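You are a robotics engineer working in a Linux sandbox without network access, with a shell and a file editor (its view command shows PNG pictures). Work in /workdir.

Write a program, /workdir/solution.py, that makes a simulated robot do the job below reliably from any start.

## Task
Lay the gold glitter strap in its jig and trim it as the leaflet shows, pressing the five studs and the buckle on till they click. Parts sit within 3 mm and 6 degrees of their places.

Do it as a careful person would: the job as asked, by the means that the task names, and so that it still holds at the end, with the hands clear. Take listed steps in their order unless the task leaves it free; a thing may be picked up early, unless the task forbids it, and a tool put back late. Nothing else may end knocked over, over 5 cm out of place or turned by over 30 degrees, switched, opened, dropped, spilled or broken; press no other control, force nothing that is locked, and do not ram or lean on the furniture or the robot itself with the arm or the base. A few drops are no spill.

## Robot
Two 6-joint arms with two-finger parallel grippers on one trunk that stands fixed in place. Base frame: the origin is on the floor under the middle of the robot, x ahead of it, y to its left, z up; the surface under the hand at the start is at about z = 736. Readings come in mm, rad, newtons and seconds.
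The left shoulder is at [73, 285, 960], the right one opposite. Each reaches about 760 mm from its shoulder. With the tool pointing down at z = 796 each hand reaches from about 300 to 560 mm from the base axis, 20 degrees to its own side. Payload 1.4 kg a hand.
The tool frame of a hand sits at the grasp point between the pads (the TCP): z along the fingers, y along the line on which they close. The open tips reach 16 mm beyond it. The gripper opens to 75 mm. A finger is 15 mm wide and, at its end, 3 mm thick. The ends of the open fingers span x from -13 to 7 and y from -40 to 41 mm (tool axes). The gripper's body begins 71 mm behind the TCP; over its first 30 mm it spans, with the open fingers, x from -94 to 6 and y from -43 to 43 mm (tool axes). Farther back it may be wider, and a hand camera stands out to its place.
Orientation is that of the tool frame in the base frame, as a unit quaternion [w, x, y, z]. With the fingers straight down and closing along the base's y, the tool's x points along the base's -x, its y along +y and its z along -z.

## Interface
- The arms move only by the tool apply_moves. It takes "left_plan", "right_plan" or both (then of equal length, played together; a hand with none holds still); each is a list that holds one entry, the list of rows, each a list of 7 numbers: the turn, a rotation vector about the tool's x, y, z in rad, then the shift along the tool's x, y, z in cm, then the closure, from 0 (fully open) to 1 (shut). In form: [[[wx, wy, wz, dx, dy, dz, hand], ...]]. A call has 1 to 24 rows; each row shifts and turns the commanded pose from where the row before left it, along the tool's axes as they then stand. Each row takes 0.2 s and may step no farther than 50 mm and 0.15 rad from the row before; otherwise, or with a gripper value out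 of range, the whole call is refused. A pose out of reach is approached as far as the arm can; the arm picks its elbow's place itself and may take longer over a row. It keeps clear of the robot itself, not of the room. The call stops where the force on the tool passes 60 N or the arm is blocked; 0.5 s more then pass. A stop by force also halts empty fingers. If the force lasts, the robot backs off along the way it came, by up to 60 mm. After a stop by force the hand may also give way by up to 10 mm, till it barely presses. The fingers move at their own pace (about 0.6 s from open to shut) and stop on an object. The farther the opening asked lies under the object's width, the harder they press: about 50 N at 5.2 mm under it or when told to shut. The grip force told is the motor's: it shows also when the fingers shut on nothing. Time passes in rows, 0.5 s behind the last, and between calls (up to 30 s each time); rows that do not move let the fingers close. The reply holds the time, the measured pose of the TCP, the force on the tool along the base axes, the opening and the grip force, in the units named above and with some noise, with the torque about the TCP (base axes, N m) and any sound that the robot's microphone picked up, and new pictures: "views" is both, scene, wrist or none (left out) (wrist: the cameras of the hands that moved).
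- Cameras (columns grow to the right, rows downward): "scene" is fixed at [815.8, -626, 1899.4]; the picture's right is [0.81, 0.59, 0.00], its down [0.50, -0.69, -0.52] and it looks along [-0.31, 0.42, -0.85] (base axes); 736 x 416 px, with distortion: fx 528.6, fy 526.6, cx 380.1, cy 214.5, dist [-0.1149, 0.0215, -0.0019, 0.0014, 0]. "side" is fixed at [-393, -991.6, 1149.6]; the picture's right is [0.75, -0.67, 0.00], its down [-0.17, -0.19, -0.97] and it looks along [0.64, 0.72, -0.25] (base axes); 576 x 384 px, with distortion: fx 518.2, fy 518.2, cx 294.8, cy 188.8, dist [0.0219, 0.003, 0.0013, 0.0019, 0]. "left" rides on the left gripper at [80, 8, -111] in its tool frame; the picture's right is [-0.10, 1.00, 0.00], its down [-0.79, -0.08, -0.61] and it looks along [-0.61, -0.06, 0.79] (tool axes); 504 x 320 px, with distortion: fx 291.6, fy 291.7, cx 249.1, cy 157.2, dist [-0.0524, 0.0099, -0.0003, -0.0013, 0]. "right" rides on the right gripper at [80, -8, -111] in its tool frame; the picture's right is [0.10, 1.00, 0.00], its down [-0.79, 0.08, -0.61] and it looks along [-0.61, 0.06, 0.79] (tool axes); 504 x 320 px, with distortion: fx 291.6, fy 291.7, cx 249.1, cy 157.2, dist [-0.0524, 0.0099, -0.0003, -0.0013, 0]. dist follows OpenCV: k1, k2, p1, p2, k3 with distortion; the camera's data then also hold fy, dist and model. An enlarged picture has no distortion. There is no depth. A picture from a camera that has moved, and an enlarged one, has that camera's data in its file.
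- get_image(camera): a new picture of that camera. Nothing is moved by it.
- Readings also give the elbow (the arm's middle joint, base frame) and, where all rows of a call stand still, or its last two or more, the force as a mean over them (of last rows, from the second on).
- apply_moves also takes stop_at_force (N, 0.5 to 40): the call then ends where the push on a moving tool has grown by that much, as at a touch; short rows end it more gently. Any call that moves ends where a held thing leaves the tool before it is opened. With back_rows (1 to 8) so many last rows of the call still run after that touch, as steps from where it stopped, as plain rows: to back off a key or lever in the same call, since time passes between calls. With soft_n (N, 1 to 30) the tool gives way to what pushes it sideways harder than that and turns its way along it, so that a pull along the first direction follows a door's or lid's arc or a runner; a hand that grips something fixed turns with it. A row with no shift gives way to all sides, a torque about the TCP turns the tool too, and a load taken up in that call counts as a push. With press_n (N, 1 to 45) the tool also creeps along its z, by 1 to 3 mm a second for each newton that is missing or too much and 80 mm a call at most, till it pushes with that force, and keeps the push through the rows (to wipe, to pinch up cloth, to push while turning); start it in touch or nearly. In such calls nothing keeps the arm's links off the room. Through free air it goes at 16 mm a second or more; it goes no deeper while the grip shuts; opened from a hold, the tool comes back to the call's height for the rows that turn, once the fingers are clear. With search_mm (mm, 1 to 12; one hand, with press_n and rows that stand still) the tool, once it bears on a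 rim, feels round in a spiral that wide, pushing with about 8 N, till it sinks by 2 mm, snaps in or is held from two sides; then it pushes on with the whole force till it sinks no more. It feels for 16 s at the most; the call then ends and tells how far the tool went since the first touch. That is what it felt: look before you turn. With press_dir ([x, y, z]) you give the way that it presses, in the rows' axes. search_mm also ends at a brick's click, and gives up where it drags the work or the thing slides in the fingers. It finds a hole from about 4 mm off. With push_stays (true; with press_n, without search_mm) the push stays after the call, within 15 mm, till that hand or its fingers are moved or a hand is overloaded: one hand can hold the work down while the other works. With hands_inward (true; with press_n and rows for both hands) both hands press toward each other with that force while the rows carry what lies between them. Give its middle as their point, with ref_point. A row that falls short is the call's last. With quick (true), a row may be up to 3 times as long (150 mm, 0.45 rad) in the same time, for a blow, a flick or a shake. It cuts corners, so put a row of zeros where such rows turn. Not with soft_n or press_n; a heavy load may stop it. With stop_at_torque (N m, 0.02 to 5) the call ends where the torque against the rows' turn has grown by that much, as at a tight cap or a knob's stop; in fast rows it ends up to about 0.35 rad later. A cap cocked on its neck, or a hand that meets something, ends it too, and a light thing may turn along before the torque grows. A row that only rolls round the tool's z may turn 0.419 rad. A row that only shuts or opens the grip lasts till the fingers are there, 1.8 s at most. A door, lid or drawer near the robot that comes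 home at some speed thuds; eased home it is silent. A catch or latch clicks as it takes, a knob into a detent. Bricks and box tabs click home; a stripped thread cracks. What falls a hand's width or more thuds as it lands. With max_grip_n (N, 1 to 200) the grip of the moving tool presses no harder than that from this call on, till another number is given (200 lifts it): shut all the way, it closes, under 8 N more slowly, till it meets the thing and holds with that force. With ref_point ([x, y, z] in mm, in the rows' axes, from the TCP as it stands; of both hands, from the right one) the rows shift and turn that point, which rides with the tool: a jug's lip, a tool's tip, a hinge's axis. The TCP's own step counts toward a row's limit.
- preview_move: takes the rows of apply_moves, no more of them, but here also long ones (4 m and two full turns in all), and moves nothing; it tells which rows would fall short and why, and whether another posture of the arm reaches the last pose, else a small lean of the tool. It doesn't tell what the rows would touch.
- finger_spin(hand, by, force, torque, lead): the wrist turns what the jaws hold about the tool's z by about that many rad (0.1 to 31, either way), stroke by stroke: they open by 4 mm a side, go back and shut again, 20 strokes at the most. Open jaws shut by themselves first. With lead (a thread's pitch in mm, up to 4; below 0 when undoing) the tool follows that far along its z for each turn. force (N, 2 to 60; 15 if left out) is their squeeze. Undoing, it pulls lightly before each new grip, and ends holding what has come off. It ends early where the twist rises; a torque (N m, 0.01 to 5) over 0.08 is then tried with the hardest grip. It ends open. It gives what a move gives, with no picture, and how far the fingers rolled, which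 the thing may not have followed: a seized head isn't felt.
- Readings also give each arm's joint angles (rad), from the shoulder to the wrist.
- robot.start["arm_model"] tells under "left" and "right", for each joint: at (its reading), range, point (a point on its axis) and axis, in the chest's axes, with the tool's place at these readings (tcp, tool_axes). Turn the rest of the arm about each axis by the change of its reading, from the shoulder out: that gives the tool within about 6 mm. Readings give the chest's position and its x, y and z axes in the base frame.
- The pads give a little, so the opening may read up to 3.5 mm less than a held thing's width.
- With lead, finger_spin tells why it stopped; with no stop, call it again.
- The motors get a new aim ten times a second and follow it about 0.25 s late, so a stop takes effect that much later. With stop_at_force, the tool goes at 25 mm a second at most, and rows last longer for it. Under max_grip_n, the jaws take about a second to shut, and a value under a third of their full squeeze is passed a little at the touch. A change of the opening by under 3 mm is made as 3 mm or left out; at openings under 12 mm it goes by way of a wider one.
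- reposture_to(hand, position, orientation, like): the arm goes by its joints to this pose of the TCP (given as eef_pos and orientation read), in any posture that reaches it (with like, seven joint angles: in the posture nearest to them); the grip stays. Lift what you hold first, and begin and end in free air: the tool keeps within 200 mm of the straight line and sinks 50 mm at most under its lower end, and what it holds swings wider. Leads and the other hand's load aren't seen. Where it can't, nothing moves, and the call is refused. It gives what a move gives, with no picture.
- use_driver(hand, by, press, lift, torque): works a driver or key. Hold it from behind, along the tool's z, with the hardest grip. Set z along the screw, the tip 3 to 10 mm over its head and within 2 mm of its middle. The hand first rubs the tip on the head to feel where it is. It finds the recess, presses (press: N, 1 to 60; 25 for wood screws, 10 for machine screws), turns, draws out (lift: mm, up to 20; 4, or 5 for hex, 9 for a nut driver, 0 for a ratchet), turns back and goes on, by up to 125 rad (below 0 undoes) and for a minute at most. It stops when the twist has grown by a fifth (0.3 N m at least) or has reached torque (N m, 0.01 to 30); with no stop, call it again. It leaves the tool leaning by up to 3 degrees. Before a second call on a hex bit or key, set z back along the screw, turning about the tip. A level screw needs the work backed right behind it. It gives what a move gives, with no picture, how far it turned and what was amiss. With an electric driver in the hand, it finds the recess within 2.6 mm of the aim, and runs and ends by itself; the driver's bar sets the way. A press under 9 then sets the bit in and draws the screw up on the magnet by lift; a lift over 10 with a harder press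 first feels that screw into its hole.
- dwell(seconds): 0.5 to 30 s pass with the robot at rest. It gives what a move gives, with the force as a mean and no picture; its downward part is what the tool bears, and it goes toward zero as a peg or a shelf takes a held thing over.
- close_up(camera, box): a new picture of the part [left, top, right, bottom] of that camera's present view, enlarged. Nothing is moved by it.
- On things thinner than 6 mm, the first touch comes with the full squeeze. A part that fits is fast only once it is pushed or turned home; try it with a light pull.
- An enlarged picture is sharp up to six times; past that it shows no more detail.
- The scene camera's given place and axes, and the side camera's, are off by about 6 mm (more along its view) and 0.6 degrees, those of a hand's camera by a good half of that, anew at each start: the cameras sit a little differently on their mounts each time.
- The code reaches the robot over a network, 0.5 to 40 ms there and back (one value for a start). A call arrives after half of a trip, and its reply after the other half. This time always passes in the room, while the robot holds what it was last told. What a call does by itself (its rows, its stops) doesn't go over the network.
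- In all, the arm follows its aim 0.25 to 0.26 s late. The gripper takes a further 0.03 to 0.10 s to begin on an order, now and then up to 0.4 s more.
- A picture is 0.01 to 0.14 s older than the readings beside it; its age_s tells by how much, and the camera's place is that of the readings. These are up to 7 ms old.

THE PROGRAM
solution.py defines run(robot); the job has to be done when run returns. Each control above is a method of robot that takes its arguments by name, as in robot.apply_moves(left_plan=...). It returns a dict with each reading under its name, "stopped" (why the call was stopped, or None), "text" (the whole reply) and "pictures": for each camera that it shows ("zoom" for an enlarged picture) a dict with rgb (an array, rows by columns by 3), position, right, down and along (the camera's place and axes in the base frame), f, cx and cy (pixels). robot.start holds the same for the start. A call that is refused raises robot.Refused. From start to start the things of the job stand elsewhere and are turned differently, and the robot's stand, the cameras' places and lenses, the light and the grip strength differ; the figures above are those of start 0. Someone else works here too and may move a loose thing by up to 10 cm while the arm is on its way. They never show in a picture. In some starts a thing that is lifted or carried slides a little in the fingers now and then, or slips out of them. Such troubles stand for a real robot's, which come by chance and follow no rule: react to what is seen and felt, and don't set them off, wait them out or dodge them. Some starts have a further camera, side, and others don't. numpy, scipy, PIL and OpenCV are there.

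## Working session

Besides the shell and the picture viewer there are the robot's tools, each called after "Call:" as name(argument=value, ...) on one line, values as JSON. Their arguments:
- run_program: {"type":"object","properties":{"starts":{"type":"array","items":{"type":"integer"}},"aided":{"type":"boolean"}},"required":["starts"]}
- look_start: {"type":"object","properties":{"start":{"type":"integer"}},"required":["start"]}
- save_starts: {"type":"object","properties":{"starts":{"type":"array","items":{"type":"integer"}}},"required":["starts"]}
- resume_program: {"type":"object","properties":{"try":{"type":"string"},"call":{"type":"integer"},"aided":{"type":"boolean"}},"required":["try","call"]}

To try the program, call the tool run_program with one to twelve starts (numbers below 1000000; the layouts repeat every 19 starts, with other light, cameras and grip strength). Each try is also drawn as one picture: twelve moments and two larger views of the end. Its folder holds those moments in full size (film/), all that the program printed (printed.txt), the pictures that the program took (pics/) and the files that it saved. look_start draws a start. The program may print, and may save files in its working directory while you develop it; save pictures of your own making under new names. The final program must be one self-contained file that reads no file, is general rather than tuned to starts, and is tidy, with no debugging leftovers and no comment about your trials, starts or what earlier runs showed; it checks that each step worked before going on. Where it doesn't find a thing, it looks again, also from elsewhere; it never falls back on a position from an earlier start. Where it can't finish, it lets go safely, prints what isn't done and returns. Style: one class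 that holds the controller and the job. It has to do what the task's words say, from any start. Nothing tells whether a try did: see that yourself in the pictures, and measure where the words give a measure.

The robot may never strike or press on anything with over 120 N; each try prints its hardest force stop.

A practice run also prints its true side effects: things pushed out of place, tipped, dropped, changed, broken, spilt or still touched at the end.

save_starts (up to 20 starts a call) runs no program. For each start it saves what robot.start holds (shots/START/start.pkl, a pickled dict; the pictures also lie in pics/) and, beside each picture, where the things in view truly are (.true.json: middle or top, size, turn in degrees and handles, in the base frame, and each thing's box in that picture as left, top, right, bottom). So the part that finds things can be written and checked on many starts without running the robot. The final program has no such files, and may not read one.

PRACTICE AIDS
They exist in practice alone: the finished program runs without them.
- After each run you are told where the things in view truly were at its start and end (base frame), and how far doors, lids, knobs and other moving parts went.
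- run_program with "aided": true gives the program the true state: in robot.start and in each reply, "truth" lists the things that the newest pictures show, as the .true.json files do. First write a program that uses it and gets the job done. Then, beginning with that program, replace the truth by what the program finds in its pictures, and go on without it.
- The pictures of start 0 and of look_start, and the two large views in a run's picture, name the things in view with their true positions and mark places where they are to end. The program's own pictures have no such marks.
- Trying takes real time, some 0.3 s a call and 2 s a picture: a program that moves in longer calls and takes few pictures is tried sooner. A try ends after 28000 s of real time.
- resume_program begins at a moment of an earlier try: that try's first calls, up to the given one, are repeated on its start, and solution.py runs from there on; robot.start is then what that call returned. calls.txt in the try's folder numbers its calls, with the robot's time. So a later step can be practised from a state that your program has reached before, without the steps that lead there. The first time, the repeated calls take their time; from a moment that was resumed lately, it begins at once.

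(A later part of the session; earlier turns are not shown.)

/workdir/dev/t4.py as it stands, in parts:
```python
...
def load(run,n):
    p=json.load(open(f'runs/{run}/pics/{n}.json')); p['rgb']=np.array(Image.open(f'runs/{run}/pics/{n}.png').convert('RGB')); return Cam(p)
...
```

```bash
cd /workdir && cat src/d_find.py src/e_arm.py src/f_kinds.py; for f in wrap.py hooks.py mk.sh state.py exp.py replay.py plans.py worlds.py truth.py lib.py t21.py; do echo "#### $f"; cat dev/$f; done
```

```text
# ---------------------------------------------------------------- finding things

def level_poses(places, yaws):
    return [pose(place, yaw * DEG * UP) for place in places for yaw in yaws]


def tints(plan):
    """Lightness, redness and yellowness of each pixel, counted from those of the table."""
    red, green, blue = np.log(cv2.blur(plan.rgb, (3, 3)).astype(np.float32) + 30).transpose(2, 0, 1)
    tint = np.dstack([(red + green + blue) / 3, red - green, green - blue])
    table = (plan.cover == 0) & (np.abs(tint[..., 1] + 0.08) < 0.12) & (np.abs(tint[..., 2] - 0.16) < 0.15)
    return tint - np.median(tint[table if table.any() else ~table][::7], 0)


def roughness(plan, size):
    """How strongly the lightness changes within about so many pixels."""
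    grey = cv2.GaussianBlur(plan.tones.mean(2), (0, 0), 0.7)
    return np.abs(grey - cv2.medianBlur(grey, 5)) if size < 3 else np.abs(grey - cv2.blur(grey, (size, size)))


def has_tint(tint, kind):
    return ((tint > kind.tint[:, 0]) & (tint < kind.tint[:, 1])).all(-1)


def peaks(image, size, count):
    """The pixels of the highest local maxima of an image that is smoothed over this size."""
    small = cv2.GaussianBlur(cv2.blur(image.astype(np.float32), (3, 3))[::3, ::3], (0, 0), size / 3)
    rows, columns = np.nonzero((small == ndimage.maximum_filter(small, int(size) | 3))
                               & (small > max(0.03, 0.15 * small.max())))
    return 3 * np.c_[columns, rows][np.argsort(-small[rows, columns])[:count]]


def spot_jig(plan, slack):
    """The fits of the jig, at its nominal size, with its stop on any blue patch."""
    red, green, blue = plan.rgb.astype(float).transpose(2, 0, 1)
    eye, shape, fits = plan.camera[:3, 3], jig_shape(), []
    for pixel in peaks((blue > 1.5 * red) & (blue > 1.15 * green) & (blue > 50), 6, 400):
        stop = on_level(plan, pixel, BED)
        ring = sample(plan.rgb, project(plan, stop + circle(50, -12, count=72))[None])[0].astype(float)
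        if (ring[:, 0] > 1.25 * ring[:, 2]).mean() < 0.06 or (ring[:, 1] > ring[:, 2]).mean() < 0.6:
            continue  # neither the wooden plate nor the table lies round it
        guesses = level_poses([eye + (stop - eye) * depth for depth in (1, 0.95, 1.05)], range(0, 360, 2))
        fits.append(locate([plan], shape, [guess @ pose((122, 0, -BED)) for guess in guesses], 1, 10,
                           (40, 40, 40, slack, slack, 0.1), 2, 4))
    return fits


def spot_strap(plan, kind, scale):
    """The fits of the strap to the largest patches of gold glitter."""
    glitter = has_tint(tints(plan), kind) * (plan.cover == 0) * np.minimum(roughness(plan, 1), 0.02)
    glitter = cv2.GaussianBlur(glitter, (0, 0), 7 / PLAN_PIXEL)
    patches = ndimage.label(glitter > 0.6 * glitter.max())[0]
    fits = []
    for label in 1 + np.argsort(-np.bincount(patches.ravel())[1:])[:2]:
        pixels = np.argwhere(patches == label)[:, ::-1]
        if len(pixels) * PLAN_PIXEL ** 2 < 1200:
            continue
        axis = np.linalg.eigh(np.cov(pixels.T))[1][:, -1]
        unseen = np.clip(230 * scale - np.ptp(pixels @ axis) * PLAN_PIXEL, 0, 120)
        ends = pixels.mean(0) + np.outer((-115, 115), axis) / PLAN_PIXEL
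        for square_end, round_end in (ends, ends[::-1]):
            guesses = []
            for heights in ((6, 6), (20, 20), (6, 20), (20, 6), (6, 38), (38, 6)):
                first, last = map(on_level, (plan, plan), (square_end, round_end), heights)
                x, y, z = unit(last - first)
                guesses += [pose((first + last) / 2, (np.arctan2(y, x) + yaw * DEG) * UP) @ pose(turn=(0, -z, 0))
                            @ pose(turn=(roll * DEG, 0, 0)) @ pose(-STRAP_TOP * UP)
                            for yaw in (0, -1.5, 1.5, -3, 3) for roll in (0, -17, 17, -34, 34)]
            fits.append(locate([plan], kind.shape, guesses, scale, 15 + unseen / 2,
                               (20, 20, 10, 0.2, 0.08, 0.1), 1.6, 6))
    return fits


def spot_small(plan, kind, scale):
    """The fits of a ring, stud or buckle to the patches that have its colour."""
    tinted = has_tint(tints(plan), kind) & (plan.cover == 0)
    edges = cv2.blur(roughness(plan, 9), (7, 7)) > 0.025
    fits = []
    for pixel in peaks(tinted & edges, 0.6 * kind.radius / PLAN_PIXEL, 8):
        place = on_level(plan, pixel, 9) * (1, 1, 0)
        fit = locate([plan], kind.shape, level_poses([place], np.arange(0, 360 / kind.symmetry, 10)), scale,
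                     kind.radius, (9, 9, 3, 0.03, 0.03, 0.3), 0.9)
        fit.quality *= tinted_share(plan, tinted, kind, fit.frame, scale) ** 0.5 * min(1, 1.5 * fit.share)
        fits.append(fit)
    return fits


def tinted_share(view, tinted, kind, frame, scale):
    """The share of a part's top that has its colour."""
    return sample(tinted.astype(np.float32), project(view, apply(frame, scale * kind.skin))[None]).mean()


# ---------------------------------------------------------------- the arms

def arm_chain(side, joints):
    """Shoulder, elbow and wrist pitch joint, and the tool's pose, at these joint angles."""
    swing, shoulder, elbow, pitch, sway, roll = joints
    frame, places = pose((60, side * 300, 960), swing * UP) @ pose((20, 0, 0), (0, shoulder, 0)), []
    for step in (pose((0, 0, UPPER_ARM), (0, elbow - FOREARM_RISE, 0)),
                 pose((0, 0, FOREARM), (0, pitch + FOREARM_RISE - np.pi, 0)),
                 pose((0, 0, -WRIST_DROP), (sway, 0, 0)) @ pose(turn=roll * UP)):
        places.append(frame[:3, 3])
        frame = frame @ step
    frame[:3, :3] = frame[:3, :3] @ FINGERS_DOWN
    return np.array(places), frame @ pose(-WRIST_IN_TOOL)


def tool_at(side, joints):
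    return arm_chain(side, joints)[1]


def joints_at(side, tools):
    """The joint angles for one tool pose or many; out of reach, the elbow is straight."""
    wrist = tools[..., :3, :3] @ WRIST_IN_TOOL + tools[..., :3, 3] - (60, side * 300, 960)
    swing = np.arctan2(wrist[..., 1], wrist[..., 0])
    turn = Rotation.from_rotvec(-swing[..., None] * UP) * Rotation.from_matrix(tools[..., :3, :3] @ FINGERS_DOWN)
    dip, sway, roll = turn.as_euler("YXZ").T
    out = np.hypot(wrist[..., 0], wrist[..., 1]) - 20 + WRIST_DROP * np.sin(dip)
    up = wrist[..., 2] + WRIST_DROP * np.cos(dip)
    bend = np.arccos(np.clip((out ** 2 + up ** 2 - UPPER_ARM ** 2 - FOREARM ** 2) / (2 * UPPER_ARM * FOREARM), -1, 1))
    shoulder = np.arctan2(out, up) - np.arctan2(FOREARM * np.sin(bend), UPPER_ARM + FOREARM * np.cos(bend))
    elbow = bend + FOREARM_RISE
    return np.stack([swing, shoulder, elbow, dip + np.pi - shoulder - elbow, sway, roll], -1)


def jacobian(side, joints):
    """The tool's twist for a unit turn of each joint, as columns."""
    here = tool_at(side, joints)
    return np.array([twist_between(here, tool_at(side, joints + step)) for step in 1e-4 * np.eye(6)]).T * 1e4


def hand_pose(place, yaw, tilt=0.0):
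    """Fingers down and closing across the heading yaw, their tips swung out along it by tilt."""
    out = pose(place, yaw * UP) @ pose(turn=(0, -tilt, 0))
    out[:3, :3] = out[:3, :3] @ FINGERS_DOWN
    return out


# ---------------------------------------------------------------- the kinds of parts

def make_kind(shape, radius, symmetry, widths, tint, skin, grip_at=(0, 0, 1.8)):
    """A kind of part. widths: its width between the jaws for each yaw of the hand, in degrees."""
    return Record(shape=shape, radius=radius, symmetry=symmetry, widths=widths, tint=np.array(tint),
                  skin=skin, grip_at=np.array(grip_at, float))


def make_parts():
    """The parts in the leaflet's order, with their seats and how far they slide down into them."""
    def ring(radius, tint):
        return make_kind(ring_shape(radius), radius, 6, {0: 1.84 * radius}, tint, circle(0.6 * radius, 8))

    def stud(head, tint):
        return make_kind(stud_shape(head), 7.5, 36, {0: 15}, tint, circle(4.5, 11.5))

    jewel = [(7, 8), (6.47, 10.45), (3.94, 13)]
    bead = [(7.2 * np.cos(angle), 8 + 5 * np.sin(angle)) for angle in np.linspace(0, 1.4, 6)]
    strap = make_kind(strap_shape(), 115, 1, dict.fromkeys(range(0, 360, 10), 5),
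                      [(-0.8, 0.7), (0.02, 0.4), (0.05, 2)], None, (*POSTS[0], 10))
    white = ring(23, [(0.05, 2), (-0.06, 0.18), (-0.32, -0.02)])
    pink = ring(16, [(-0.15, 2), (0.17, 0.65), (-0.55, -0.08)])
    yellow = stud(bead, [(-0.5, 2), (-0.02, 0.3), (0.3, 3)])
    teal = stud(jewel, [(-0.9, 0.4), (-3, -0.25), (-0.4, 0.15)])
    red = stud(jewel, [(-1.1, -0.08), (0.55, 3), (-0.6, 0.1)])
    buckle = make_kind(buckle_shape(), 26, 2, {0: 46, 90: 34}, [(-0.4, 2), (-0.06, 0.2), (-0.32, -0.02)],
                       np.array(list(product((-14.5, 14.5), range(-15, 16, 5), [8]))))
    steps = [("strap", strap, (0, 0, BED), 0, 4),
             ("large white ring", white, (*POSTS[0], STRAP_TOP), 0, 23),
             ("small pink ring", pink, (*POSTS[0], STRAP_TOP + 8), 30, 15),
             ("yellow stud", yellow, (*POSTS[0], STRAP_TOP + 16), 0, 7),
             ("first teal stud", teal, (*POSTS[1], STRAP_TOP), 0, 7),
             ("second teal stud", teal, (*POSTS[2], STRAP_TOP), 0, 7),
             ("first red stud", red, (*POSTS[3], STRAP_TOP), 0, 7),
             ("second red stud", red, (*POSTS[4], STRAP_TOP), 0, 7),
             ("buckle", buckle, (*POSTS[5:].mean(0), STRAP_TOP), 0, 7)]
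    return [Record(name=name, kind=kind, place=np.array(place, float), yaw=yaw * DEG, slide=slide,
                   clicks=index > 2, frame=None, seated=False)
            for index, (name, kind, place, yaw, slide) in enumerate(steps)]


def grips_on(kind, scale):
    """The ways to hold a part: the tool's pose in the part's frame, for each turn that looks alike."""
    grips = []
    for (yaw, width), tilt, shift in product(kind.widths.items(), (0, -10, -20, 10, 20, 30, 40),
                                             (0, -4, 4) if kind.radius < 10 else (0,)):
        on_pad = np.array([-0.5 + 0.12 * tilt + shift, 0, 16])
        lowest = np.array([FINGER_FRONT if tilt > 0 else FINGER[0][1], 0, 16])
        tool = hand_pose((0, 0, 0), 0, tilt * DEG)
        tool[:3, 3] = -apply(tool, on_pad)[0], 0, -apply(tool, lowest)[2]
        tools = [pose(scale * kind.grip_at, yaw * DEG * UP) @ turn @ tool for turn in like_turns(kind)]
        grips.append(Record(tools=np.array(tools), width=scale * width, cost=abs(shift) / 4))
    return grips


def like_turns(kind):
    return np.array(level_poses([(0, 0, 0)], np.arange(kind.symmetry) * 360 / kind.symmetry))


#### wrap.py

# ======== dev wrapper
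import pickle,time as _t,traceback
np.set_printoptions(precision=2,suppress=True,linewidth=200)
class Tap:
    def __init__(s,r): s.r=r; s.start=r.start; s.Refused=r.Refused; s.log=[]; s.truth=r.start.get('truth')
    def __getattr__(s,n):
        def f(**kw):
            o=getattr(s.r,n)(**kw); s.truth=o.get('truth') or s.truth
            e=dict(o); e['pictures']={k:{a:b for a,b in p.items() if a!='rgb'} for k,p in (o.get('pictures') or {}).items()}
            s.log.append((n,kw,e)); return o
        return f
exec(open('/workdir/dev/hooks.py').read())
def run(robot):
    open('hooks.py','w').write(open('/workdir/dev/hooks'+'.py').read())
    tap=Tap(robot); resumed=robot.start.get('time_s',1)>0
    if resumed:
        exp=open('/workdir/dev/exp.py').read(); open('exp.py','w').write(exp)
        q=open('/workdir/dev/queue.txt').read().split(); open('/workdir/dev/queue.txt','w').write(' '.join(q[1:] or q)); print(q[0])
        tap.start,state=pickle.load(open(f'/workdir/dev/states/{q[0]}.pkl','rb'))
    job=Dev(tap)
    try:
        if resumed: vars(job).update(state); exec(exp,globals()); experiment(job)
        else: job.work()
    except Exception: print(traceback.format_exc()[-900:])
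    finally:
        pickle.dump((tap.start,tap.log),open('log.pkl','wb')); job.finish()
#### hooks.py
TR=[]; FITS=[]; _refine=refine; CUR=Record(job=None)
def say(*a): TR.append(f'{len(CUR.job.robot.log)} '+' '.join(' '.join(f'{x:.2f}' if isinstance(x,float) else str(x) for x in a).split()))
def refine(views,shape,frame,scale,prior,spread,grain):
    f=_refine(views,shape,frame,scale,prior,spread,grain); CUR.last=Record(views=views,shape=shape,fit=f,scale=scale,prior=prior,spread=spread,grain=grain); return f
def keep(tag):
    l=CUR.last; l.tag=f'{len(CUR.job.robot.log)} {tag} {l.fit.quality:.2f}'
    if getattr(CUR,'replay',0): l.views=[Record(**{**vars(v),'cover':v.cover.copy()}) for v in l.views]; FITS.append(l)
    return l
def tw(a,b): return twist_between(a,b)*[1,1,1,57.3,57.3,57.3]
class Dev(StrapTrimmer):
    def __init__(s,r): CUR.job=s; s.verbose=False; s.t0=_t.time(); super().__init__(r)
    def finish(s): open('trace.txt','w').write('\n'.join(TR)+'\n'); print('real',round(_t.time()-s.t0),'cpu',round(_t.process_time()))
    def fitline(s,tag):
        l=keep(tag); say(tag,'q',float(l.fit.quality),'moved',tw(l.prior,l.fit.frame).round(1),'sd',float(np.sqrt(np.diag(l.fit.doubt))[:3].max()))
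    def sight_jig(s,arm): super().sight_jig(arm); s.jq=getattr(s,'jq',[])+[f'{len(s.robot.log)}:{keep("jig").fit.quality:.2f}']
    def calibrate(s,arm):
        super().calibrate(arm); say('CAL',arm.name,'scale',f'{s.scale:.4f}','off',(arm.offsets/DEG).round(1),'mount',tw(arm.told_mount,arm.mount).round(1),'rms',float(s.misfit[31:].std()),*s.jq); s.jq=[]
    def sight(s,arm,part,reach): o=super().sight(arm,part,reach); s.fitline('see'); return o
    def sight_load(s,arm,*a):
        try: return super().sight_load(arm,*a)
        finally: s.fitline('load')
    def sight_support(s,*a):
        try: return super().sight_support(*a)
        finally: s.fitline('seat')
    def plan(s,part):
        m=super().plan(part); say('PLAN',part.name,m.arm.name,float(m.cost),'tilt',round(np.arcsin(-m.grip.tool[2,0])/DEG),'at',part.frame[:3,3].round()); return m
    def settle(s,arm,goal,within,*a):
        n=len(s.robot.log); super().settle(arm,goal,within,*a)
        if within<1: say('  settle',len(s.robot.log)-n,tw(goal,s.hand(arm)).round(1))
    def set_gap(s,arm,gap): super().set_gap(arm,gap); say('  gap',round(gap,1),s.gap(arm),s.reading[arm.name+'_grasp_force'])
    def send(s,arm,path):
        t=super().send(arm,path); extra=[l for l in t.split('\n') if not l.startswith(('left','right','chest','time'))]
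        if s.verbose and arm.load: say('    ',apply(inv(s.seat(arm.load)),(s.hand(arm)@arm.held)[:3,3]).round(1),s.reading[arm.name+'_ft_force'],s.gap(arm),*extra)
        elif extra: say('   TEXT',*extra)
        return t
    def true_rel(s,arm,part,tag):
        if not s.robot.truth or part is s.strap: return
        s.snap(arm,s.seat(part)[:3,3],150); T=s.robot.truth; st=[t for t in T if 'glitter' in t['name']]
        if not st: return
        F=pose(st[0]['centre'],st[0]['yaw']*DEG*UP)@pose((0,0,-13.75*s.scale))
        R=[apply(inv(F),np.array(t['centre'])-t['size'][2]/2*UP)-s.scale*part.place for t in T if part.name.split()[-2:][0] in t['name'] or part.name.split()[0] in t['name']]
        if R: say('   TRUE',tag,min(R,key=norm).round(1),'est',apply(inv(s.seat(part)),(s.hand(arm)@arm.held)[:3,3]).round(1),st[0]['centre'],st[0]['tilt'])
    def lower(s,arm,part,*a):
        s.true_rel(arm,part,'hover'); s.verbose=True
        try: return super().lower(arm,part,*a)
        finally: s.verbose=False; s.true_rel(arm,part,'down')
#### mk.sh
cd /workdir; cat src/*.py dev/wrap.py > solution.py; python3 -c "import ast;ast.parse(open('solution.py').read())"; mkdir -p bak; cat src/*.py > bak/$(date +%d%H%M).py
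#### state.py
# python3 dev/state.py RUN n1 n2.. : dump job state after call n (next call should be a picture) -> dev/states/RUN_time.pkl
from replay import *
d=rundir(sys.argv[1]); N=list(map(int,sys.argv[2:])); os.makedirs('/workdir/dev/states',exist_ok=True)
G={}; src=open(d+'/solution.py').read().replace('/workdir/dev/hooks.py',d+'/hooks.py'); exec(src,G)
class R(Replay):
    def __getattr__(s,n):
        g=Replay.__getattr__(s,n)
        def f(**kw):
            if len(s.log) in N:
                t=s.L[len(s.log)-1][2].get('time_s'); print(len(s.log),t,'next',n)
                pickle.dump((s.start,{k:v for k,v in vars(job).items() if k!='robot'}),open(f'/workdir/dev/states/{os.path.basename(d)}_{len(s.log)}.pkl','wb'))
            return g(**kw)
        return f
job=G['Dev'](R(d,max(N)+1))
try: job.work()
except End: pass
#### exp.py
def experiment(s):
    arm=[a for a in s.arms if a.load][0]; part=arm.load; seat=s.seat(part); H=s.hand(arm); c0=(H@arm.held)[:3,3]
    rel=lambda: apply(inv(seat),(s.hand(arm)@arm.held)[:3,3]).round(1)
    at=lambda p: pose(apply(seat,p)-c0)@H
    fz=lambda: s.reading[arm.name+'_ft_force'][2]
    D=circle(1,0,count=4)
    for off in [(0,0),(0,-1),(2,0),(0,2),(-2,-2),(3,-3),(-3,2)]:
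        s.send(arm,[s.joints(arm)]); s.slide(arm,35*UP); s.settle(arm,at((*off,16)),2.5); s.settle(arm,at((*off,10)),2); top=rel()
        lead=arm.aim-s.joints(arm); q=s.solve(arm,at((*off,5))); pt=apply(seat,(0,0,5))
        s.send(arm,[q+lead,s.push(arm,q,-4*UP,pt),s.push(arm,q,-7*UP,pt)]); print(off,top,rel(),fz(),end=' ')
        F=np.ones(4)
        for k in range(24):
            if rel()[2]<5 and k%4==0 and k: break
            i=k%4; r=1.5+k/16
            s.send(arm,[s.push(arm,q,f-7*UP,pt) for f in (.7*(F[i-1]*D[i-1]+F[i]*D[i]),F[i]*D[i])])
            if i==0: print('\n    ',F.round(1),end='')
            print(rel(),end='')
            F[i]+=np.clip(0.2*(r-rel()@D[i]),-1,1)
        s.send(arm,[s.push(arm,q,-7*UP,pt)]); print(' end',rel(),fz(),s.reading.get('heard'))
    s.true_rel(arm,part,''); print(TR[-1],[t for t in TR if 'TEXT' in t])
#### replay.py
import sys,glob,pickle,os
from util import *
from PIL import Image
class End(BaseException): pass
class Replay:
    class Refused(Exception): pass
    def __init__(s,d,stop=10**9):
        s.start,s.L=pickle.load(open(d+'/log.pkl','rb')); s.log=[]; s.stop=stop; s.truth=s.start.get('truth')
        s.P=iter(sorted(glob.glob(d+'/pics/*_zoom.png'),key=lambda p:int(os.path.basename(p).split('_')[0])))
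    def __getattr__(s,n):
        def f(**kw):
            if len(s.log)>=min(len(s.L),s.stop): raise End
            m,k,o=s.L[len(s.log)]; s.log.append(1)
            if m!=n: print('diverged at',len(s.log)); raise End
            s.truth=o.get('truth') or s.truth
            if 'zoom' in o['pictures']: o={**o,'pictures':{'zoom':{**o['pictures']['zoom'],'rgb':np.array(Image.open(next(s.P)).convert('RGB'))}}}
            return o
        return f
def rundir(a): return sorted(glob.glob(f'/workdir/runs/*{a}' if '_' in a else f'/workdir/runs/*_start{a}'))[-1]
def replay(d,stop=10**9):
    G={}; src=open(d+'/solution.py').read()
    if os.path.exists(d+'/hooks.py'): src=src.replace('/workdir/dev/hooks.py',d+'/hooks.py')
    exec(src,G); G['CUR'].replay=1; job=G['Dev'](Replay(d,stop))
    try: job.work()
    except (End,RuntimeError): pass
    return G,job
def overlay(G,l,frame=None):
    out=[]
    for v in l.views:
        im=v.rgb.copy(); im[v.cover>0]=im[v.cover>0]*.6+(0,0,50)
        e=G['outline'](v,l.shape,l.fit.frame if frame is None else frame,l.scale,2000)
        for p in e.pixels.round().astype(int): im[p[1]:p[1]+2,p[0]:p[0]+2]=(255,0,255)
        out.append(im if im.shape[1]<600 else cv2.resize(im,(504,320),interpolation=cv2.INTER_AREA))
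    return out
if __name__=='__main__':
    N=list(map(int,sys.argv[2:])); G,job=replay(rundir(sys.argv[1]),max(N)); ims=[];lab=[]
    for l in G['FITS']:
        if int(l.tag.split()[0]) in N:
            for im in overlay(G,l): ims.append(im); lab.append(l.tag)
    sheet(ims,3,labels=lab)
#### plans.py
from lib import *
W=pickle.load(open('dev/worlds.pkl','rb'))
class Fake:
    def __init__(s,l): s.start=pickle.load(open(f'shots/{l}/start.pkl','rb'))
def world(l):
    j=StrapTrimmer(Fake(l)); w=W[l]; j.scene_base=w['base']; j.scale=w['scale']; j.leaflet=w['leaflet']; j.rest=w['rest']
    for a in j.arms: a.base=w['base']
    for p,f in zip(j.parts,w['frames']): p.frame=f
    return j
if __name__=='__main__':
  for l in range(19):
    j=world(l); print(l,inv(j.scene_base)[:2,3].round().astype(int),end=' ')
    for p in j.parts:
        if p.frame is not None:
            m=j.plan(p); print(f'{m.arm.name[0]}{m.cost:.1f}/{np.arcsin(-m.grip.tool[2,0])/DEG:.0f}',end=' ')
        p.frame=j.seat(p); p.seated=True
    print()
#### worlds.py
from lib import *
from truth import truth
class Fake:
    def __init__(s,l): s.start=pickle.load(open(f'shots/{l}/start.pkl','rb'))
W={}; ims=[]
for l in range(19):
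    P,_=pickle.load(open(glob.glob(f'runs/01[12]_start{l}/log.pkl')[0],'rb')); T=truth(l)
    j=StrapTrimmer(Fake(l)); j.send=lambda *a:0; V=[make_view(p,j.scene_base@camera_of(p)) for p in P]; j.overview=lambda n:V
    j.find_jig(); sc=T[0]['size'][0]/230
    key=lambda p:[w for w in ('large','small','yellow','teal','red','buckle') if w in p.name][0]
    d=[];used=[]
    for p in j.parts[1:]:
        if p.frame is None: continue
        t=min([t for t in T if key(p) in t['name']],key=lambda t:norm(apply(j.scene_base,t['centre'])-p.frame[:3,3])); e=p.frame[:3,3]-apply(j.scene_base,[*t['centre'][:2],t['foot_top_z'][0]])
        if norm(e)<45: d.append(e); used.append(t)
        else: p.frame=None
    base=pose(np.median(d,0))@j.scene_base; miss=[]
    for p in j.parts[1:]:
        if p.frame is None:
            t=[t for t in T if key(p) in t['name'] and t not in used]; miss.append(p.name)
            if t: t=t[0]; used.append(t); p.frame=base@pose([*t['centre'][:2],t['foot_top_z'][0]],t['yaw']*DEG*UP)
    W[l]=dict(base=base,scale=sc,leaflet=j.leaflet,rest=j.rest,frames=[p.frame for p in j.parts]); print(l,round(j.scale,3),round(sc,3),miss)
    b=j.leaflet[0][:8]; o,u,w=b[0],b[4]-b[0],b[1]-b[0]
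    g=o+np.linspace(.5,1,300)[None,:,None]*u+np.linspace(.36,0,150)[:,None,None]*w
    im=np.zeros((150,300,3),np.uint8)
    for v in V: px=project(v,g); m=in_sight(v,px,1); im[m]=sample(v.rgb,px)[m]
    ims.append(im)
pickle.dump(W,open('dev/worlds.pkl','wb')); sheet(ims,5)
#### truth.py
import json,glob,pickle,sys
def truth(s):
    T=[]
    for f in sorted(glob.glob(f'/workdir/shots/{s}/pics/*.true.json')):
        for t in json.load(open(f))['things']:
            if not any(u['name']==t['name'] and u['centre']==t['centre'] for u in T): T.append(t)
    return T
if __name__=='__main__':
  for l in range(19):
    for s in (l,l+19):
        T=truth(s)
        d=pickle.load(open(f'shots/{s}/start.pkl','rb'))
        g=lambda n:[t for t in T if t['name'].startswith(n)][0]
        I=lambda v:[int(x) for x in v]
        print(s,len(d['pictures']),I(g('glit')['centre']),g('glit')['yaw'],I(g('glit')['size']),g('glit')['tilt'],I(g('glit')['foot_top_z']),'|',I(g('large')['centre']),I(g('large')['size']),I(g('large')['foot_top_z']),I(g('small')['size']),I(g('trim')['size']),I(g('yellow')['size']),[t['tilt'] for t in T if t['tilt']])
  print([t for t in truth(2) if t['name'].startswith('strap')])
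#### lib.py
import glob as _g
for _f in sorted(_g.glob('/workdir/src/*.py')): exec(compile(open(_f).read(),_f,'exec'))
from util import *
import time
def draw(view,items,scale,k=1):
    im=cv2.resize(view.rgb,None,fx=k,fy=k,interpolation=cv2.INTER_CUBIC) if k!=1 else view.rgb.copy()
    for shape,frame in items:
        e=outline(view,shape,frame,scale,2000)
        for p in ((e.pixels+.5)*k-.5).round().astype(int): im[p[1],p[0]]=(255,0,255); im[p[1]+1,p[0]]=(255,0,255) if k>1 else im[p[1]+1,p[0]]
    return im
#### t21.py
from plans import *
for l,I in ((0,[0,8]),(1,[5,7]),(2,[3,8]),(3,[0]),(6,[0]),(14,[0,3,4,6,8]),(16,[0,5]),(17,[8,3]),(5,[8]),(7,[8])):
    j=world(l)
    for i,p in enumerate(j.parts):
        if i in I:
            print(l,p.name,p.frame[:2,3].round(),'yaw',round(heading(p.frame)/DEG),'base',apply(inv(j.scene_base)@p.frame,p.kind.grip_at)[:2].round(),end=' ')
            for tag,f,o in (('pick',p.frame,14),('put',j.seat(p),5)):
                for a in j.arms:
                    c,g=j.grip_costs(a,p,f,o); print(tag,f'{a.name[0]}{c.min():.1f}/{np.arcsin(-g[c.argmin()].tool[2,0])/DEG:.0f}',end=' ')
            print()
        p.frame=j.seat(p); p.seated=True
```

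```bash
cd /workdir && ls runs | tail -20; cat runs/016_start11/trace.txt | cut -c1-170 | head -150
```

```text
011_start9
012_start10
012_start11
012_start12
012_start13
012_start14
012_start15
012_start16
012_start17
012_start18
013_start7
014_start7
015_start11
016_start11
017_start11
018_start11
019_start11
020_start11
021_start11
022_start11
14 gap 75.00 75.00 0.10
50 CAL right scale 1.0026 off [-1.2 0.1 0.5 1.7 1.1 -0.7] mount [-1.6 -3.1 1.1 -0.2 -0.2 0.1] rms 1.29 20:0.59 25:0.57 31:0.55 35:0.65 38:0.53 42:0.63 46:0.66 50:0.60
51 gap 75.00 75.00 0.00
90 CAL left scale 1.0012 off [ 0.1 0. 1.3 -2.5 0.8 -1.5] mount [ 0. 2.1 -4.2 0.1 -0.1 0. ] rms 1.41 59:0.59 64:0.56 69:0.53 73:0.63 76:0.54 81:0.49 86:0.62 90:0.68
90 PLAN strap left 0.25 tilt -10 at [-265. -110. 16.]
95 see q 0.54 moved [ 2.2 -2.8 -3.3 3.8 3.7 0.5] sd 0.35
98 see q 0.67 moved [ 0. 0.2 0.4 0.1 0.3 -0.1] sd 0.20
99 gap 19.00 19.40 0.00
103 see q 0.69 moved [-1.1 -0.2 0.5 -0. 0.3 0.2] sd 0.47
108 settle 5 [-0.4 -0.2 -0.2 -0.4 0. -0.1]
109 gap 0 3.80 54.30
112 load q 0.67 moved [ 0.5 -0.3 0.4 -0.2 -0.3 -0.7] sd 0.34
116 load q 0.75 moved [ 0. -0.2 0.2 0. -0.1 0. ] sd 0.28
116 seat q 0.44 moved [ 2.3 -1.5 0.6 0. 0.1 0.1] sd 0.53
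120 load q 0.69 moved [-0. 0. -0.1 0. 0.1 -0. ] sd 0.29
120 seat q 0.53 moved [-2.2 1. -0.1 -0.1 -0.2 -0.1] sd 0.29
132 settle 12 [ 0.1 0.6 0.3 -0.3 0.4 0. ]
134 load q 0.71 moved [ 0. 0. 0.1 0.1 -0. 0.1] sd 0.29
134 seat q 0.54 moved [ 0.3 -0.6 0.1 -0.1 -0. -0. ] sd 0.26
146 settle 12 [ 0.3 2. 0.3 0.3 -0.2 0.1]
148 load q 0.69 moved [ 0. -0.2 -0.1 -0.1 0. 0.9] sd 0.26
148 seat q 0.58 moved [ 0. 0.1 0. -0.1 -0. 0. ] sd 0.26
160 settle 12 [-0.6 -1.7 -2.4 -0.2 0.2 0. ]
162 load q 0.70 moved [ 0. -0. -0. 0. -0. 0.1] sd 0.26
162 seat q 0.57 moved [-0.3 -0.3 -0.1 -0. -0. -0. ] sd 0.25
174 settle 12 [ 0.3 1.4 -0.5 0.2 -0.1 0. ]
176 load q 0.70 moved [-0. -0.1 -0. -0. 0. 0.2] sd 0.26
176 seat q 0.62 moved [-0.2 0.2 -0. -0.1 0. 0.1] sd 0.26
188 settle 12 [-0.2 -1. -0.3 -0.3 0.1 0.2]
189 [ 0.3 -0.4 3.1] [-3.4, 3.2, 2.3] 3.80
190 [-0.1 -0.5 2. ] [-0.7, 0.9, 5.2] 3.80
191 [ 0.5 -0.9 2.5] [-4.2, 2.3, 1.9] 3.80
192 [ 0.9 -1.3 3.5] [-3.7, 2.7, -0.1] 3.80
193 gap 10.80 10.80 0.10
194 PLAN large white ring left 0.00 tilt 0 at [-140. 72. -1.]
196 see q 0.40 moved [-0.3 -4. -1.1 -0. -0. -0.1] sd 0.62
199 see q 0.38 moved [ 0. 0.1 -0.2 0.1 0. 0. ] sd 0.38
200 gap 56.40 56.80 0.00
204 see q 0.37 moved [ 0.1 -0.1 -0. 0.1 0. 0. ] sd 0.32
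205 settle 1 [ 0.4 0.1 -0.2 0.6 -0.6 0.1]
206 gap 0 40.90 54.00
208 load q 0.30 moved [ 0.6 -1.1 -0.1 0.2 0.3 0. ] sd 0.34
211 load q 0.30 moved [-0.1 0. 0.1 0.1 0.2 0.1] sd 0.33
212 seat q 0.60 moved [-1.7 0.9 -1.3 0. 0. -0.5] sd 0.68
224 load q 0.29 moved [ 0. 0. 0. 0. -0.1 -0. ] sd 0.34
225 seat q 0.68 moved [-1.2 1.5 -0.7 0. -0. -0. ] sd 0.65
237 settle 12 [-0.4 -0.6 -1.4 -0.2 0.1 0.1]
238 load q 0.30 moved [ 0. -0. 0.1 -0.1 -0.1 0.1] sd 0.32
239 seat q 0.72 moved [-0.3 -0.3 -0.2 0. -0. 0. ] sd 0.49
240 TRUE hover [-0. -0.2 25.3] est [ 0. -0.8 23.9] [387.0, -20.0, 780.0] 0
241 [ 0.7 0.1 -1.3] [-3.2, 3.3, 1.6] 40.90
242 [ 1.4 -0.2 -1.9] [0.6, -0.8, 6.0] 40.90
243 [ 0.9 0. -1.5] [-4.2, 3.5, 1.7] 40.90
244 [ 2.2 1.2 -0.8] [1.6, -1.3, 2.4] 40.90
245 TRUE down [1. 0.7 0.3] est [ 2.2 1.2 -0.8] [388.0, -21.0, 780.0] 1
246 gap 47.90 47.90 0.20
247 PLAN small pink ring right 0.00 tilt 0 at [277. -88. -0.]
254 see q 0.44 moved [-5.1 -4.5 -1.6 0. -0. -0. ] sd 0.64
256 see q 0.45 moved [-0.2 -0.3 0.3 -0.1 0. 0.1] sd 0.33
257 gap 43.50 44.10 0.00
261 see q 0.45 moved [ 0.8 0.1 -0.1 0. 0. -0.1] sd 0.28
263 settle 2 [-0.2 -0.3 -0. 0.3 -0. -0.4]
264 gap 0 28.10 54.40
266 load q 0.35 moved [-0. 0.1 0.5 0.1 -0.1 -0.5] sd 0.45
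270 load q 0.33 moved [-0. -0. 0.2 -0.1 0.1 -0.3] sd 0.44
271 seat q 0.58 moved [ 0.9 -2.1 -2.2 0.1 0.1 0.4] sd 0.24
273 load q 0.35 moved [ 0. -0.1 0.1 -0. -0. 0. ] sd 0.44
274 seat q 0.59 moved [ 0.3 -0.9 -0.3 0. 0.1 0. ] sd 0.21
279 settle 5 [-0. 0.5 -0.4 -0.2 -0.3 0. ]
280 load q 0.35 moved [ 0. -0.1 0.1 -0.1 -0.1 -0. ] sd 0.46
281 seat q 0.59 moved [0. 0.8 0.2 0. 0.1 0. ] sd 0.20
282 TRUE hover [-0. -0.2 17.3] est [-0.3 -0.6 16.5] [388.0, -21.0, 780.0] 0
283 [-0.5 1.1 -0.5] [0.8, -0.2, 3.7] 28.10
284 [ 0.4 1.1 -0.7] [0.9, 1.0, 5.7] 28.10
285 [ 0.2 1. -0.4] [-1.1, -0.6, 1.9] 28.10
286 [0.3 0.5 1.6] [-4.2, -2.3, -0.9] 28.10
287 TRUE down [-0. 0.8 1.3] est [0.3 0.5 1.6] [388.0, -20.0, 780.0] 0
288 gap 35.10 35.10 0.10
289 PLAN yellow stud right 3.06 tilt -20 at [153. 48. -0.]
292 see q 0.40 moved [-1.3 -3.9 -2. 0.1 0. -1.3] sd 1.08
296 see q 0.53 moved [-0.9 -0.6 2.5 -0. 0. 0.1] sd 0.55
297 gap 29.00 29.40 0.10
308 see q 0.66 moved [-0.5 -0.5 -0.7 -0. 0. -2.3] sd 0.32
313 settle 5 [-0.2 -0.6 -0.6 0. 0.4 0.1]
314 gap 0 13.50 54.10
316 load q 0.51 moved [-0.9 -0. 0.2 -0.4 -0.1 -1. ] sd 0.43
319 load q 0.39 moved [ 0. -0. -0.4 1.4 0.2 0.2] sd 0.49
320 seat q 0.67 moved [-0.8 1.5 0.9 -0. -0. 0.1] sd 0.24
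325 load q 0.35 moved [-0. -0. -0.3 0.6 -0.2 1. ] sd 0.50
326 seat q 0.63 moved [-0.6 -1. 0.7 -0. -0. 0. ] sd 0.23
338 settle 12 [ 0.8 -0.5 -0.8 -0.1 0.1 -0.1]
339 load q 0.31 moved [-0. 0.1 0.3 0.2 -0.1 0.5] sd 0.55
340 seat q 0.64 moved [-0. 0.8 0.1 -0. 0. 0. ] sd 0.20
342 settle 2 [ 0.1 -0.6 0.5 0.3 -0. 0.5]
343 load q 0.30 moved [-0. -0. -0.1 0. 0.2 0.6] sd 0.54
344 seat q 0.64 moved [ 0.7 -0.1 -0.2 0. -0. -0.1] sd 0.20
345 TRUE hover [-0. -0.2 9.7] est [-0.6 -0.5 9.6] [388.0, -20.0, 780.0] 0
346 [-3.3 2.9 5.4] [-3.8, -2.8, 5.2] 13.50
347 [-3.2 2. 4.8] [-1.2, -1.4, 4.2] 13.50
348 [-4.4 0.2 3.5] [0.7, -0.7, 11.6] 13.50
349 [-3.9 -0.1 1.7] [-1.3, -2.9, 19.0] 13.50
350 [-2.2 -3.2 -2.9] [0.3, 0.5, 25.0] 13.10
351 [ -1. -6.1 -11. ] [-0.5, -1.0, 32.9] 13.10
352 [ -2.9 -9. -16.8] [0.0, -0.8, 38.4] 12.90
353 [-1.5 -0.7 -1.6] [0.8, 0.3, -0.9] 12.90
354 [ 0.1 -0.3 -1.5] [-0.8, -0.5, -1.3] 12.90
355 TRUE down [-0. -0.2 7.7] est [ 0.1 -0.3 -1.5] [388.0, -20.0, 780.0] 0
356 gap 19.90 19.90 0.20
357 PLAN first teal stud right 0.14 tilt 0 at [-45. -60. -0.]
359 see q 0.46 moved [-1.1 0.7 2.8 -0.2 0.2 2.6] sd 0.91
362 see q 0.58 moved [-0.1 0.3 0.7 -0.4 0.2 0.2] sd 0.42
363 gap 29.00 29.40 0.10
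368 see q 0.63 moved [ 1.5 1.2 0.2 -0.2 0.2 -0.9] sd 0.30
373 settle 5 [ 0.4 -0.6 0.4 -0.4 -0.6 0.3]
374 gap 0 12.90 54.20
376 load q 0.39 moved [-0.1 0.3 0.5 0. 0. 0.7] sd 0.53
380 load q 0.41 moved [-0.1 -0.4 0.2 -0.7 0.3 -0.1] sd 0.50
381 seat q 0.60 moved [ 1.3 0.1 -0.8 0.1 0.2 -0.3] sd 0.32
384 load q 0.42 moved [ 0. -0.1 0.2 -0.1 -0.1 0.3] sd 0.50
385 seat q 0.61 moved [-2. -1.7 -0.1 0.1 0.2 0.3] sd 0.24
392 settle 7 [-0.3 0.5 -0.5 -0.3 0.3 -0.2]
393 load q 0.46 moved [ 0. -0.2 0.2 -0.3 -0.2 -0.1] sd 0.48
394 seat q 0.64 moved [ 0.7 -0.1 -0.1 0.1 0.1 0.3] sd 0.21
404 settle 10 [ 0.5 0.1 0.1 -0. -0.2 0.2]
405 load q 0.47 moved [ 0. -0. 0.1 0. 0. -0.1] sd 0.48
406 seat q 0.65 moved [ 0.4 -1. 0.2 0.1 0.1 -0.1] sd 0.21
418 settle 12 [ 0.9 0.7 1. -0.1 -0.4 0. ]
419 load q 0.45 moved [-0. -0. 0. 0. 0.1 0. ] sd 0.48
420 seat q 0.65 moved [ 0.4 -0. 0.1 0.1 -0. 0. ] sd 0.22
428 settle 8 [ 0. 0.4 -0.3 -0.1 -0. 0. ]
429 load q 0.45 moved [ 0. -0. 0. 0. -0.1 -0.3] sd 0.47
430 seat q 0.65 moved [ 0.1 0.1 -0. 0.1 0. 0. ] sd 0.21
431 TRUE hover [0.1 1.5 6.8] est [-0.1 0.2 8.8] [386.0, -22.0, 780.0] 0
432 [-0.3 0.2 7.9] [3.1, 1.5, 6.2] 12.90
433 [1.2 1.2 8.1] [1.8, 1.2, 5.6] 12.90
434 [1.4 0.7 6.8] [-0.3, -1.1, 9.2] 12.90
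435 [1.4 0.2 5.8] [1.6, 1.7, 18.1] 12.90
436 [ 3.8 -0. -6.5] [-1.4, 0.5, 21.8] 13.30 heard: snap
437 [ 7.1 -3.4 -13.5] [-1.6, 1.7, 29.9] 13.10
438 [ 7.3 -4. -14.7] [1.9, 2.0, 37.0] 13.10
439 [ 2.5 0.3 -1.6] [-1.0, -1.3, 0.2] 13.10 heard: pop
440 [2.1 1.5 0.7] [-3.1, -2.3, -0.2] 13.10
441 TRUE down [ 1. -0.6 3.8] est [2.1 1.5 0.7] [388.0, -22.0, 780.0] 0
442 gap 20.10 20.10 0.00
443 PLAN second teal stud right 0.72 tilt -20 at [ 37. 121. -0.]
447 see q 0.59 moved [ 0.1 -1.1 2.8 -0.2 0. -0.3] sd 0.84
449 see q 0.62 moved [ 0.7 0. 0.1 -0.1 0.1 2.6] sd 0.43
450 gap 29.00 28.70 0.00
454 see q 0.60 moved [-0.7 -0.3 -0. -0. 0. 5.3] sd 0.33
465 settle 11 [-0.1 0.1 -0.3 -0.1 -0.2 0.2]
```

View /workdir/start0/pics/000_scene.png

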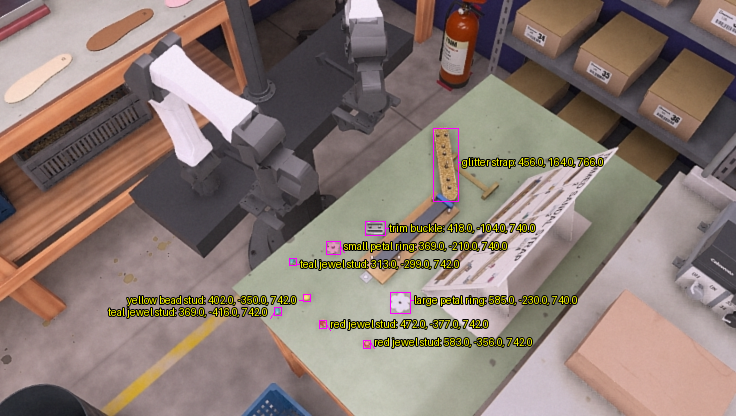

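```bash
cd /workdir && python3 - <<'E'
import pickle,glob
for d in sorted(glob.glob('runs/0[12]*/log.pkl'))[-9:]:
    try: s,L=pickle.load(open(d,'rb'))
    except Exception as e: continue
    try:
        print(d,[(i,n,o['heard']) for i,(n,k,o) in enumerate(L) if o.get('heard')],[(i,o['stopped']) for i,(n,k,o) in enumerate(L) if o.get('stopped')])
    except Exception as e: print(d,e)
s,L=pickle.load(open('runs/016_start11/log.pkl','rb'))
print([ (n,list(o)) for n,k,o in L[93:97]])
E
tail -22 runs/016_start11/trace.txt | cut -c1-150; cat dev/util.py dev/sheet.py
```

```text
runs/013_start7/log.pkl [] []
runs/015_start11/log.pkl [] []
runs/016_start11/log.pkl [(435, 'apply_moves', 'snap'), (438, 'apply_moves', 'pop'), (563, 'apply_moves', 'snap'), (734, 'apply_moves', 'snap')] []
runs/017_start11/log.pkl [] []
runs/018_start11/log.pkl [] []
runs/019_start11/log.pkl [] []
runs/020_start11/log.pkl [] []
runs/021_start11/log.pkl [] []
runs/022_start11/log.pkl [] []
[('close_up', ['stopped', 'text', '1.85 times; it has an f, cx and cy of its own', 'truth', 'pictures']), ('close_up', ['stopped', 'text', '1.85 times; it has an f, cx and cy of its own', 'truth', 'pictures']), ('apply_moves', ['stopped', 'text', 'time_s', 'left_eef_pos', 'left_orientation', 'left_ft_force', 'left_wrist_torque', 'left_finger_gap', 'left_grasp_force', 'left_joint angles', 'left_elbow', 'right_eef_pos', 'right_orientation', 'right_ft_force', 'right_wrist_torque', 'right_finger_gap', 'right_grasp_force', 'right_joint angles', 'right_elbow', "left joints allow a turn about the tool's z of", 'chest position', 'chest axes', 'truth', 'pictures']), ('close_up', ['stopped', 'text', '2.40 times; it has an f, cx and cy of its own', 'truth', 'pictures'])]
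693 seat q 0.67 moved [ 0. -0.7 0.3 -0. 0. 0. ] sd 4.00
705 settle 12 [-0.1 -0.5 2.4 0.2 -0.5 -0.5]
706 load q 0.42 moved [ 0. 0. 0. 0.1 -0. -0. ] sd 0.18
707 seat q 0.70 moved [ 0. 0.3 0.2 -0. 0. 0. ] sd 4.00
719 settle 12 [-0.1 -0.5 -2.9 0.2 -0.1 -0.1]
720 load q 0.43 moved [-0. -0. -0. -0.1 0.1 0. ] sd 0.18
721 seat q 0.74 moved [ 0. 0.1 0.1 -0. 0. 0. ] sd 4.00
725 settle 4 [-0. 0.4 -0.5 0.1 -0.1 -0.1]
726 load q 0.42 moved [-0. 0. -0. 0. -0.1 0. ] sd 0.18
727 seat q 0.76 moved [-0. -0.2 -0. 0. 0. 0.1] sd 4.00
728 TRUE hover [0.1 1.1 9.3] est [-0.1 0.6 8.5] [387.0, -23.0, 780.0] 0
729 [-0.8 0.5 4.8] [-2.7, -2.7, 3.3] 45.20
730 [ 2. -0.2 -0.1] [-3.9, -3.4, 3.2] 45.20
731 [ 1.1 -1.4 -1. ] [1.4, 1.8, 8.9] 45.20
732 [ 1.7 -1.7 -2.6] [0.9, 3.1, 18.0] 45.20
733 [ 2.9 -4.1 -6.4] [-0.2, 0.7, 25.1] 45.20
734 [ 4.4 -6.8 -13.4] [-0.9, -0.2, 33.1] 45.20
735 [ 6.6 -8.1 -32.4] [-0.6, 0.6, 35.9] 45.20 heard: snap
736 [ 3.1 -0.7 -17.6] [1.6, 2.8, -4.4] 45.20
737 [ 2.5 0. -18.3] [5.3, 7.3, -0.4] 45.20
738 TRUE down [0.1 1.1 0.3] est [ 2.5 0. -18.3] [386.0, -23.0, 780.0] 0
739 gap 52.20 52.20 0.10
import glob,pickle,sys,numpy as np,cv2
from sheet import *
np.set_printoptions(precision=2,suppress=True,linewidth=160)
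def lastrun(k=-1): return sorted(glob.glob('/workdir/runs/*'),key=lambda p:int(p.split('/')[-1].split('_')[0]))[k]
import numpy as np, cv2
from PIL import Image
def sheet(ims,n=3,out='/workdir/dev/a.png',labels=None,scale=1):
    H=max(i.shape[0] for i in ims);W=max(i.shape[1] for i in ims)
    o=[]
    for k,i in enumerate(ims):
        if i.ndim==2: i=np.dstack([i]*3)
        c=np.zeros((H,W,3),np.uint8); c[:i.shape[0],:i.shape[1]]=np.clip(i,0,255)
        if scale!=1: c=cv2.resize(c,None,fx=scale,fy=scale,interpolation=cv2.INTER_AREA if scale<1 else cv2.INTER_CUBIC)
        t=str(labels[k] if labels else k)
        cv2.putText(c,t,(3,14),0,0.5,(0,0,0),3);cv2.putText(c,t,(3,14),0,0.5,(255,255,0),1); o.append(c)
    while len(o)%n: o.append(o[0]*0)
    Image.fromarray(np.vstack([np.hstack(o[i:i+n]) for i in range(0,len(o),n)])).save(out)
```

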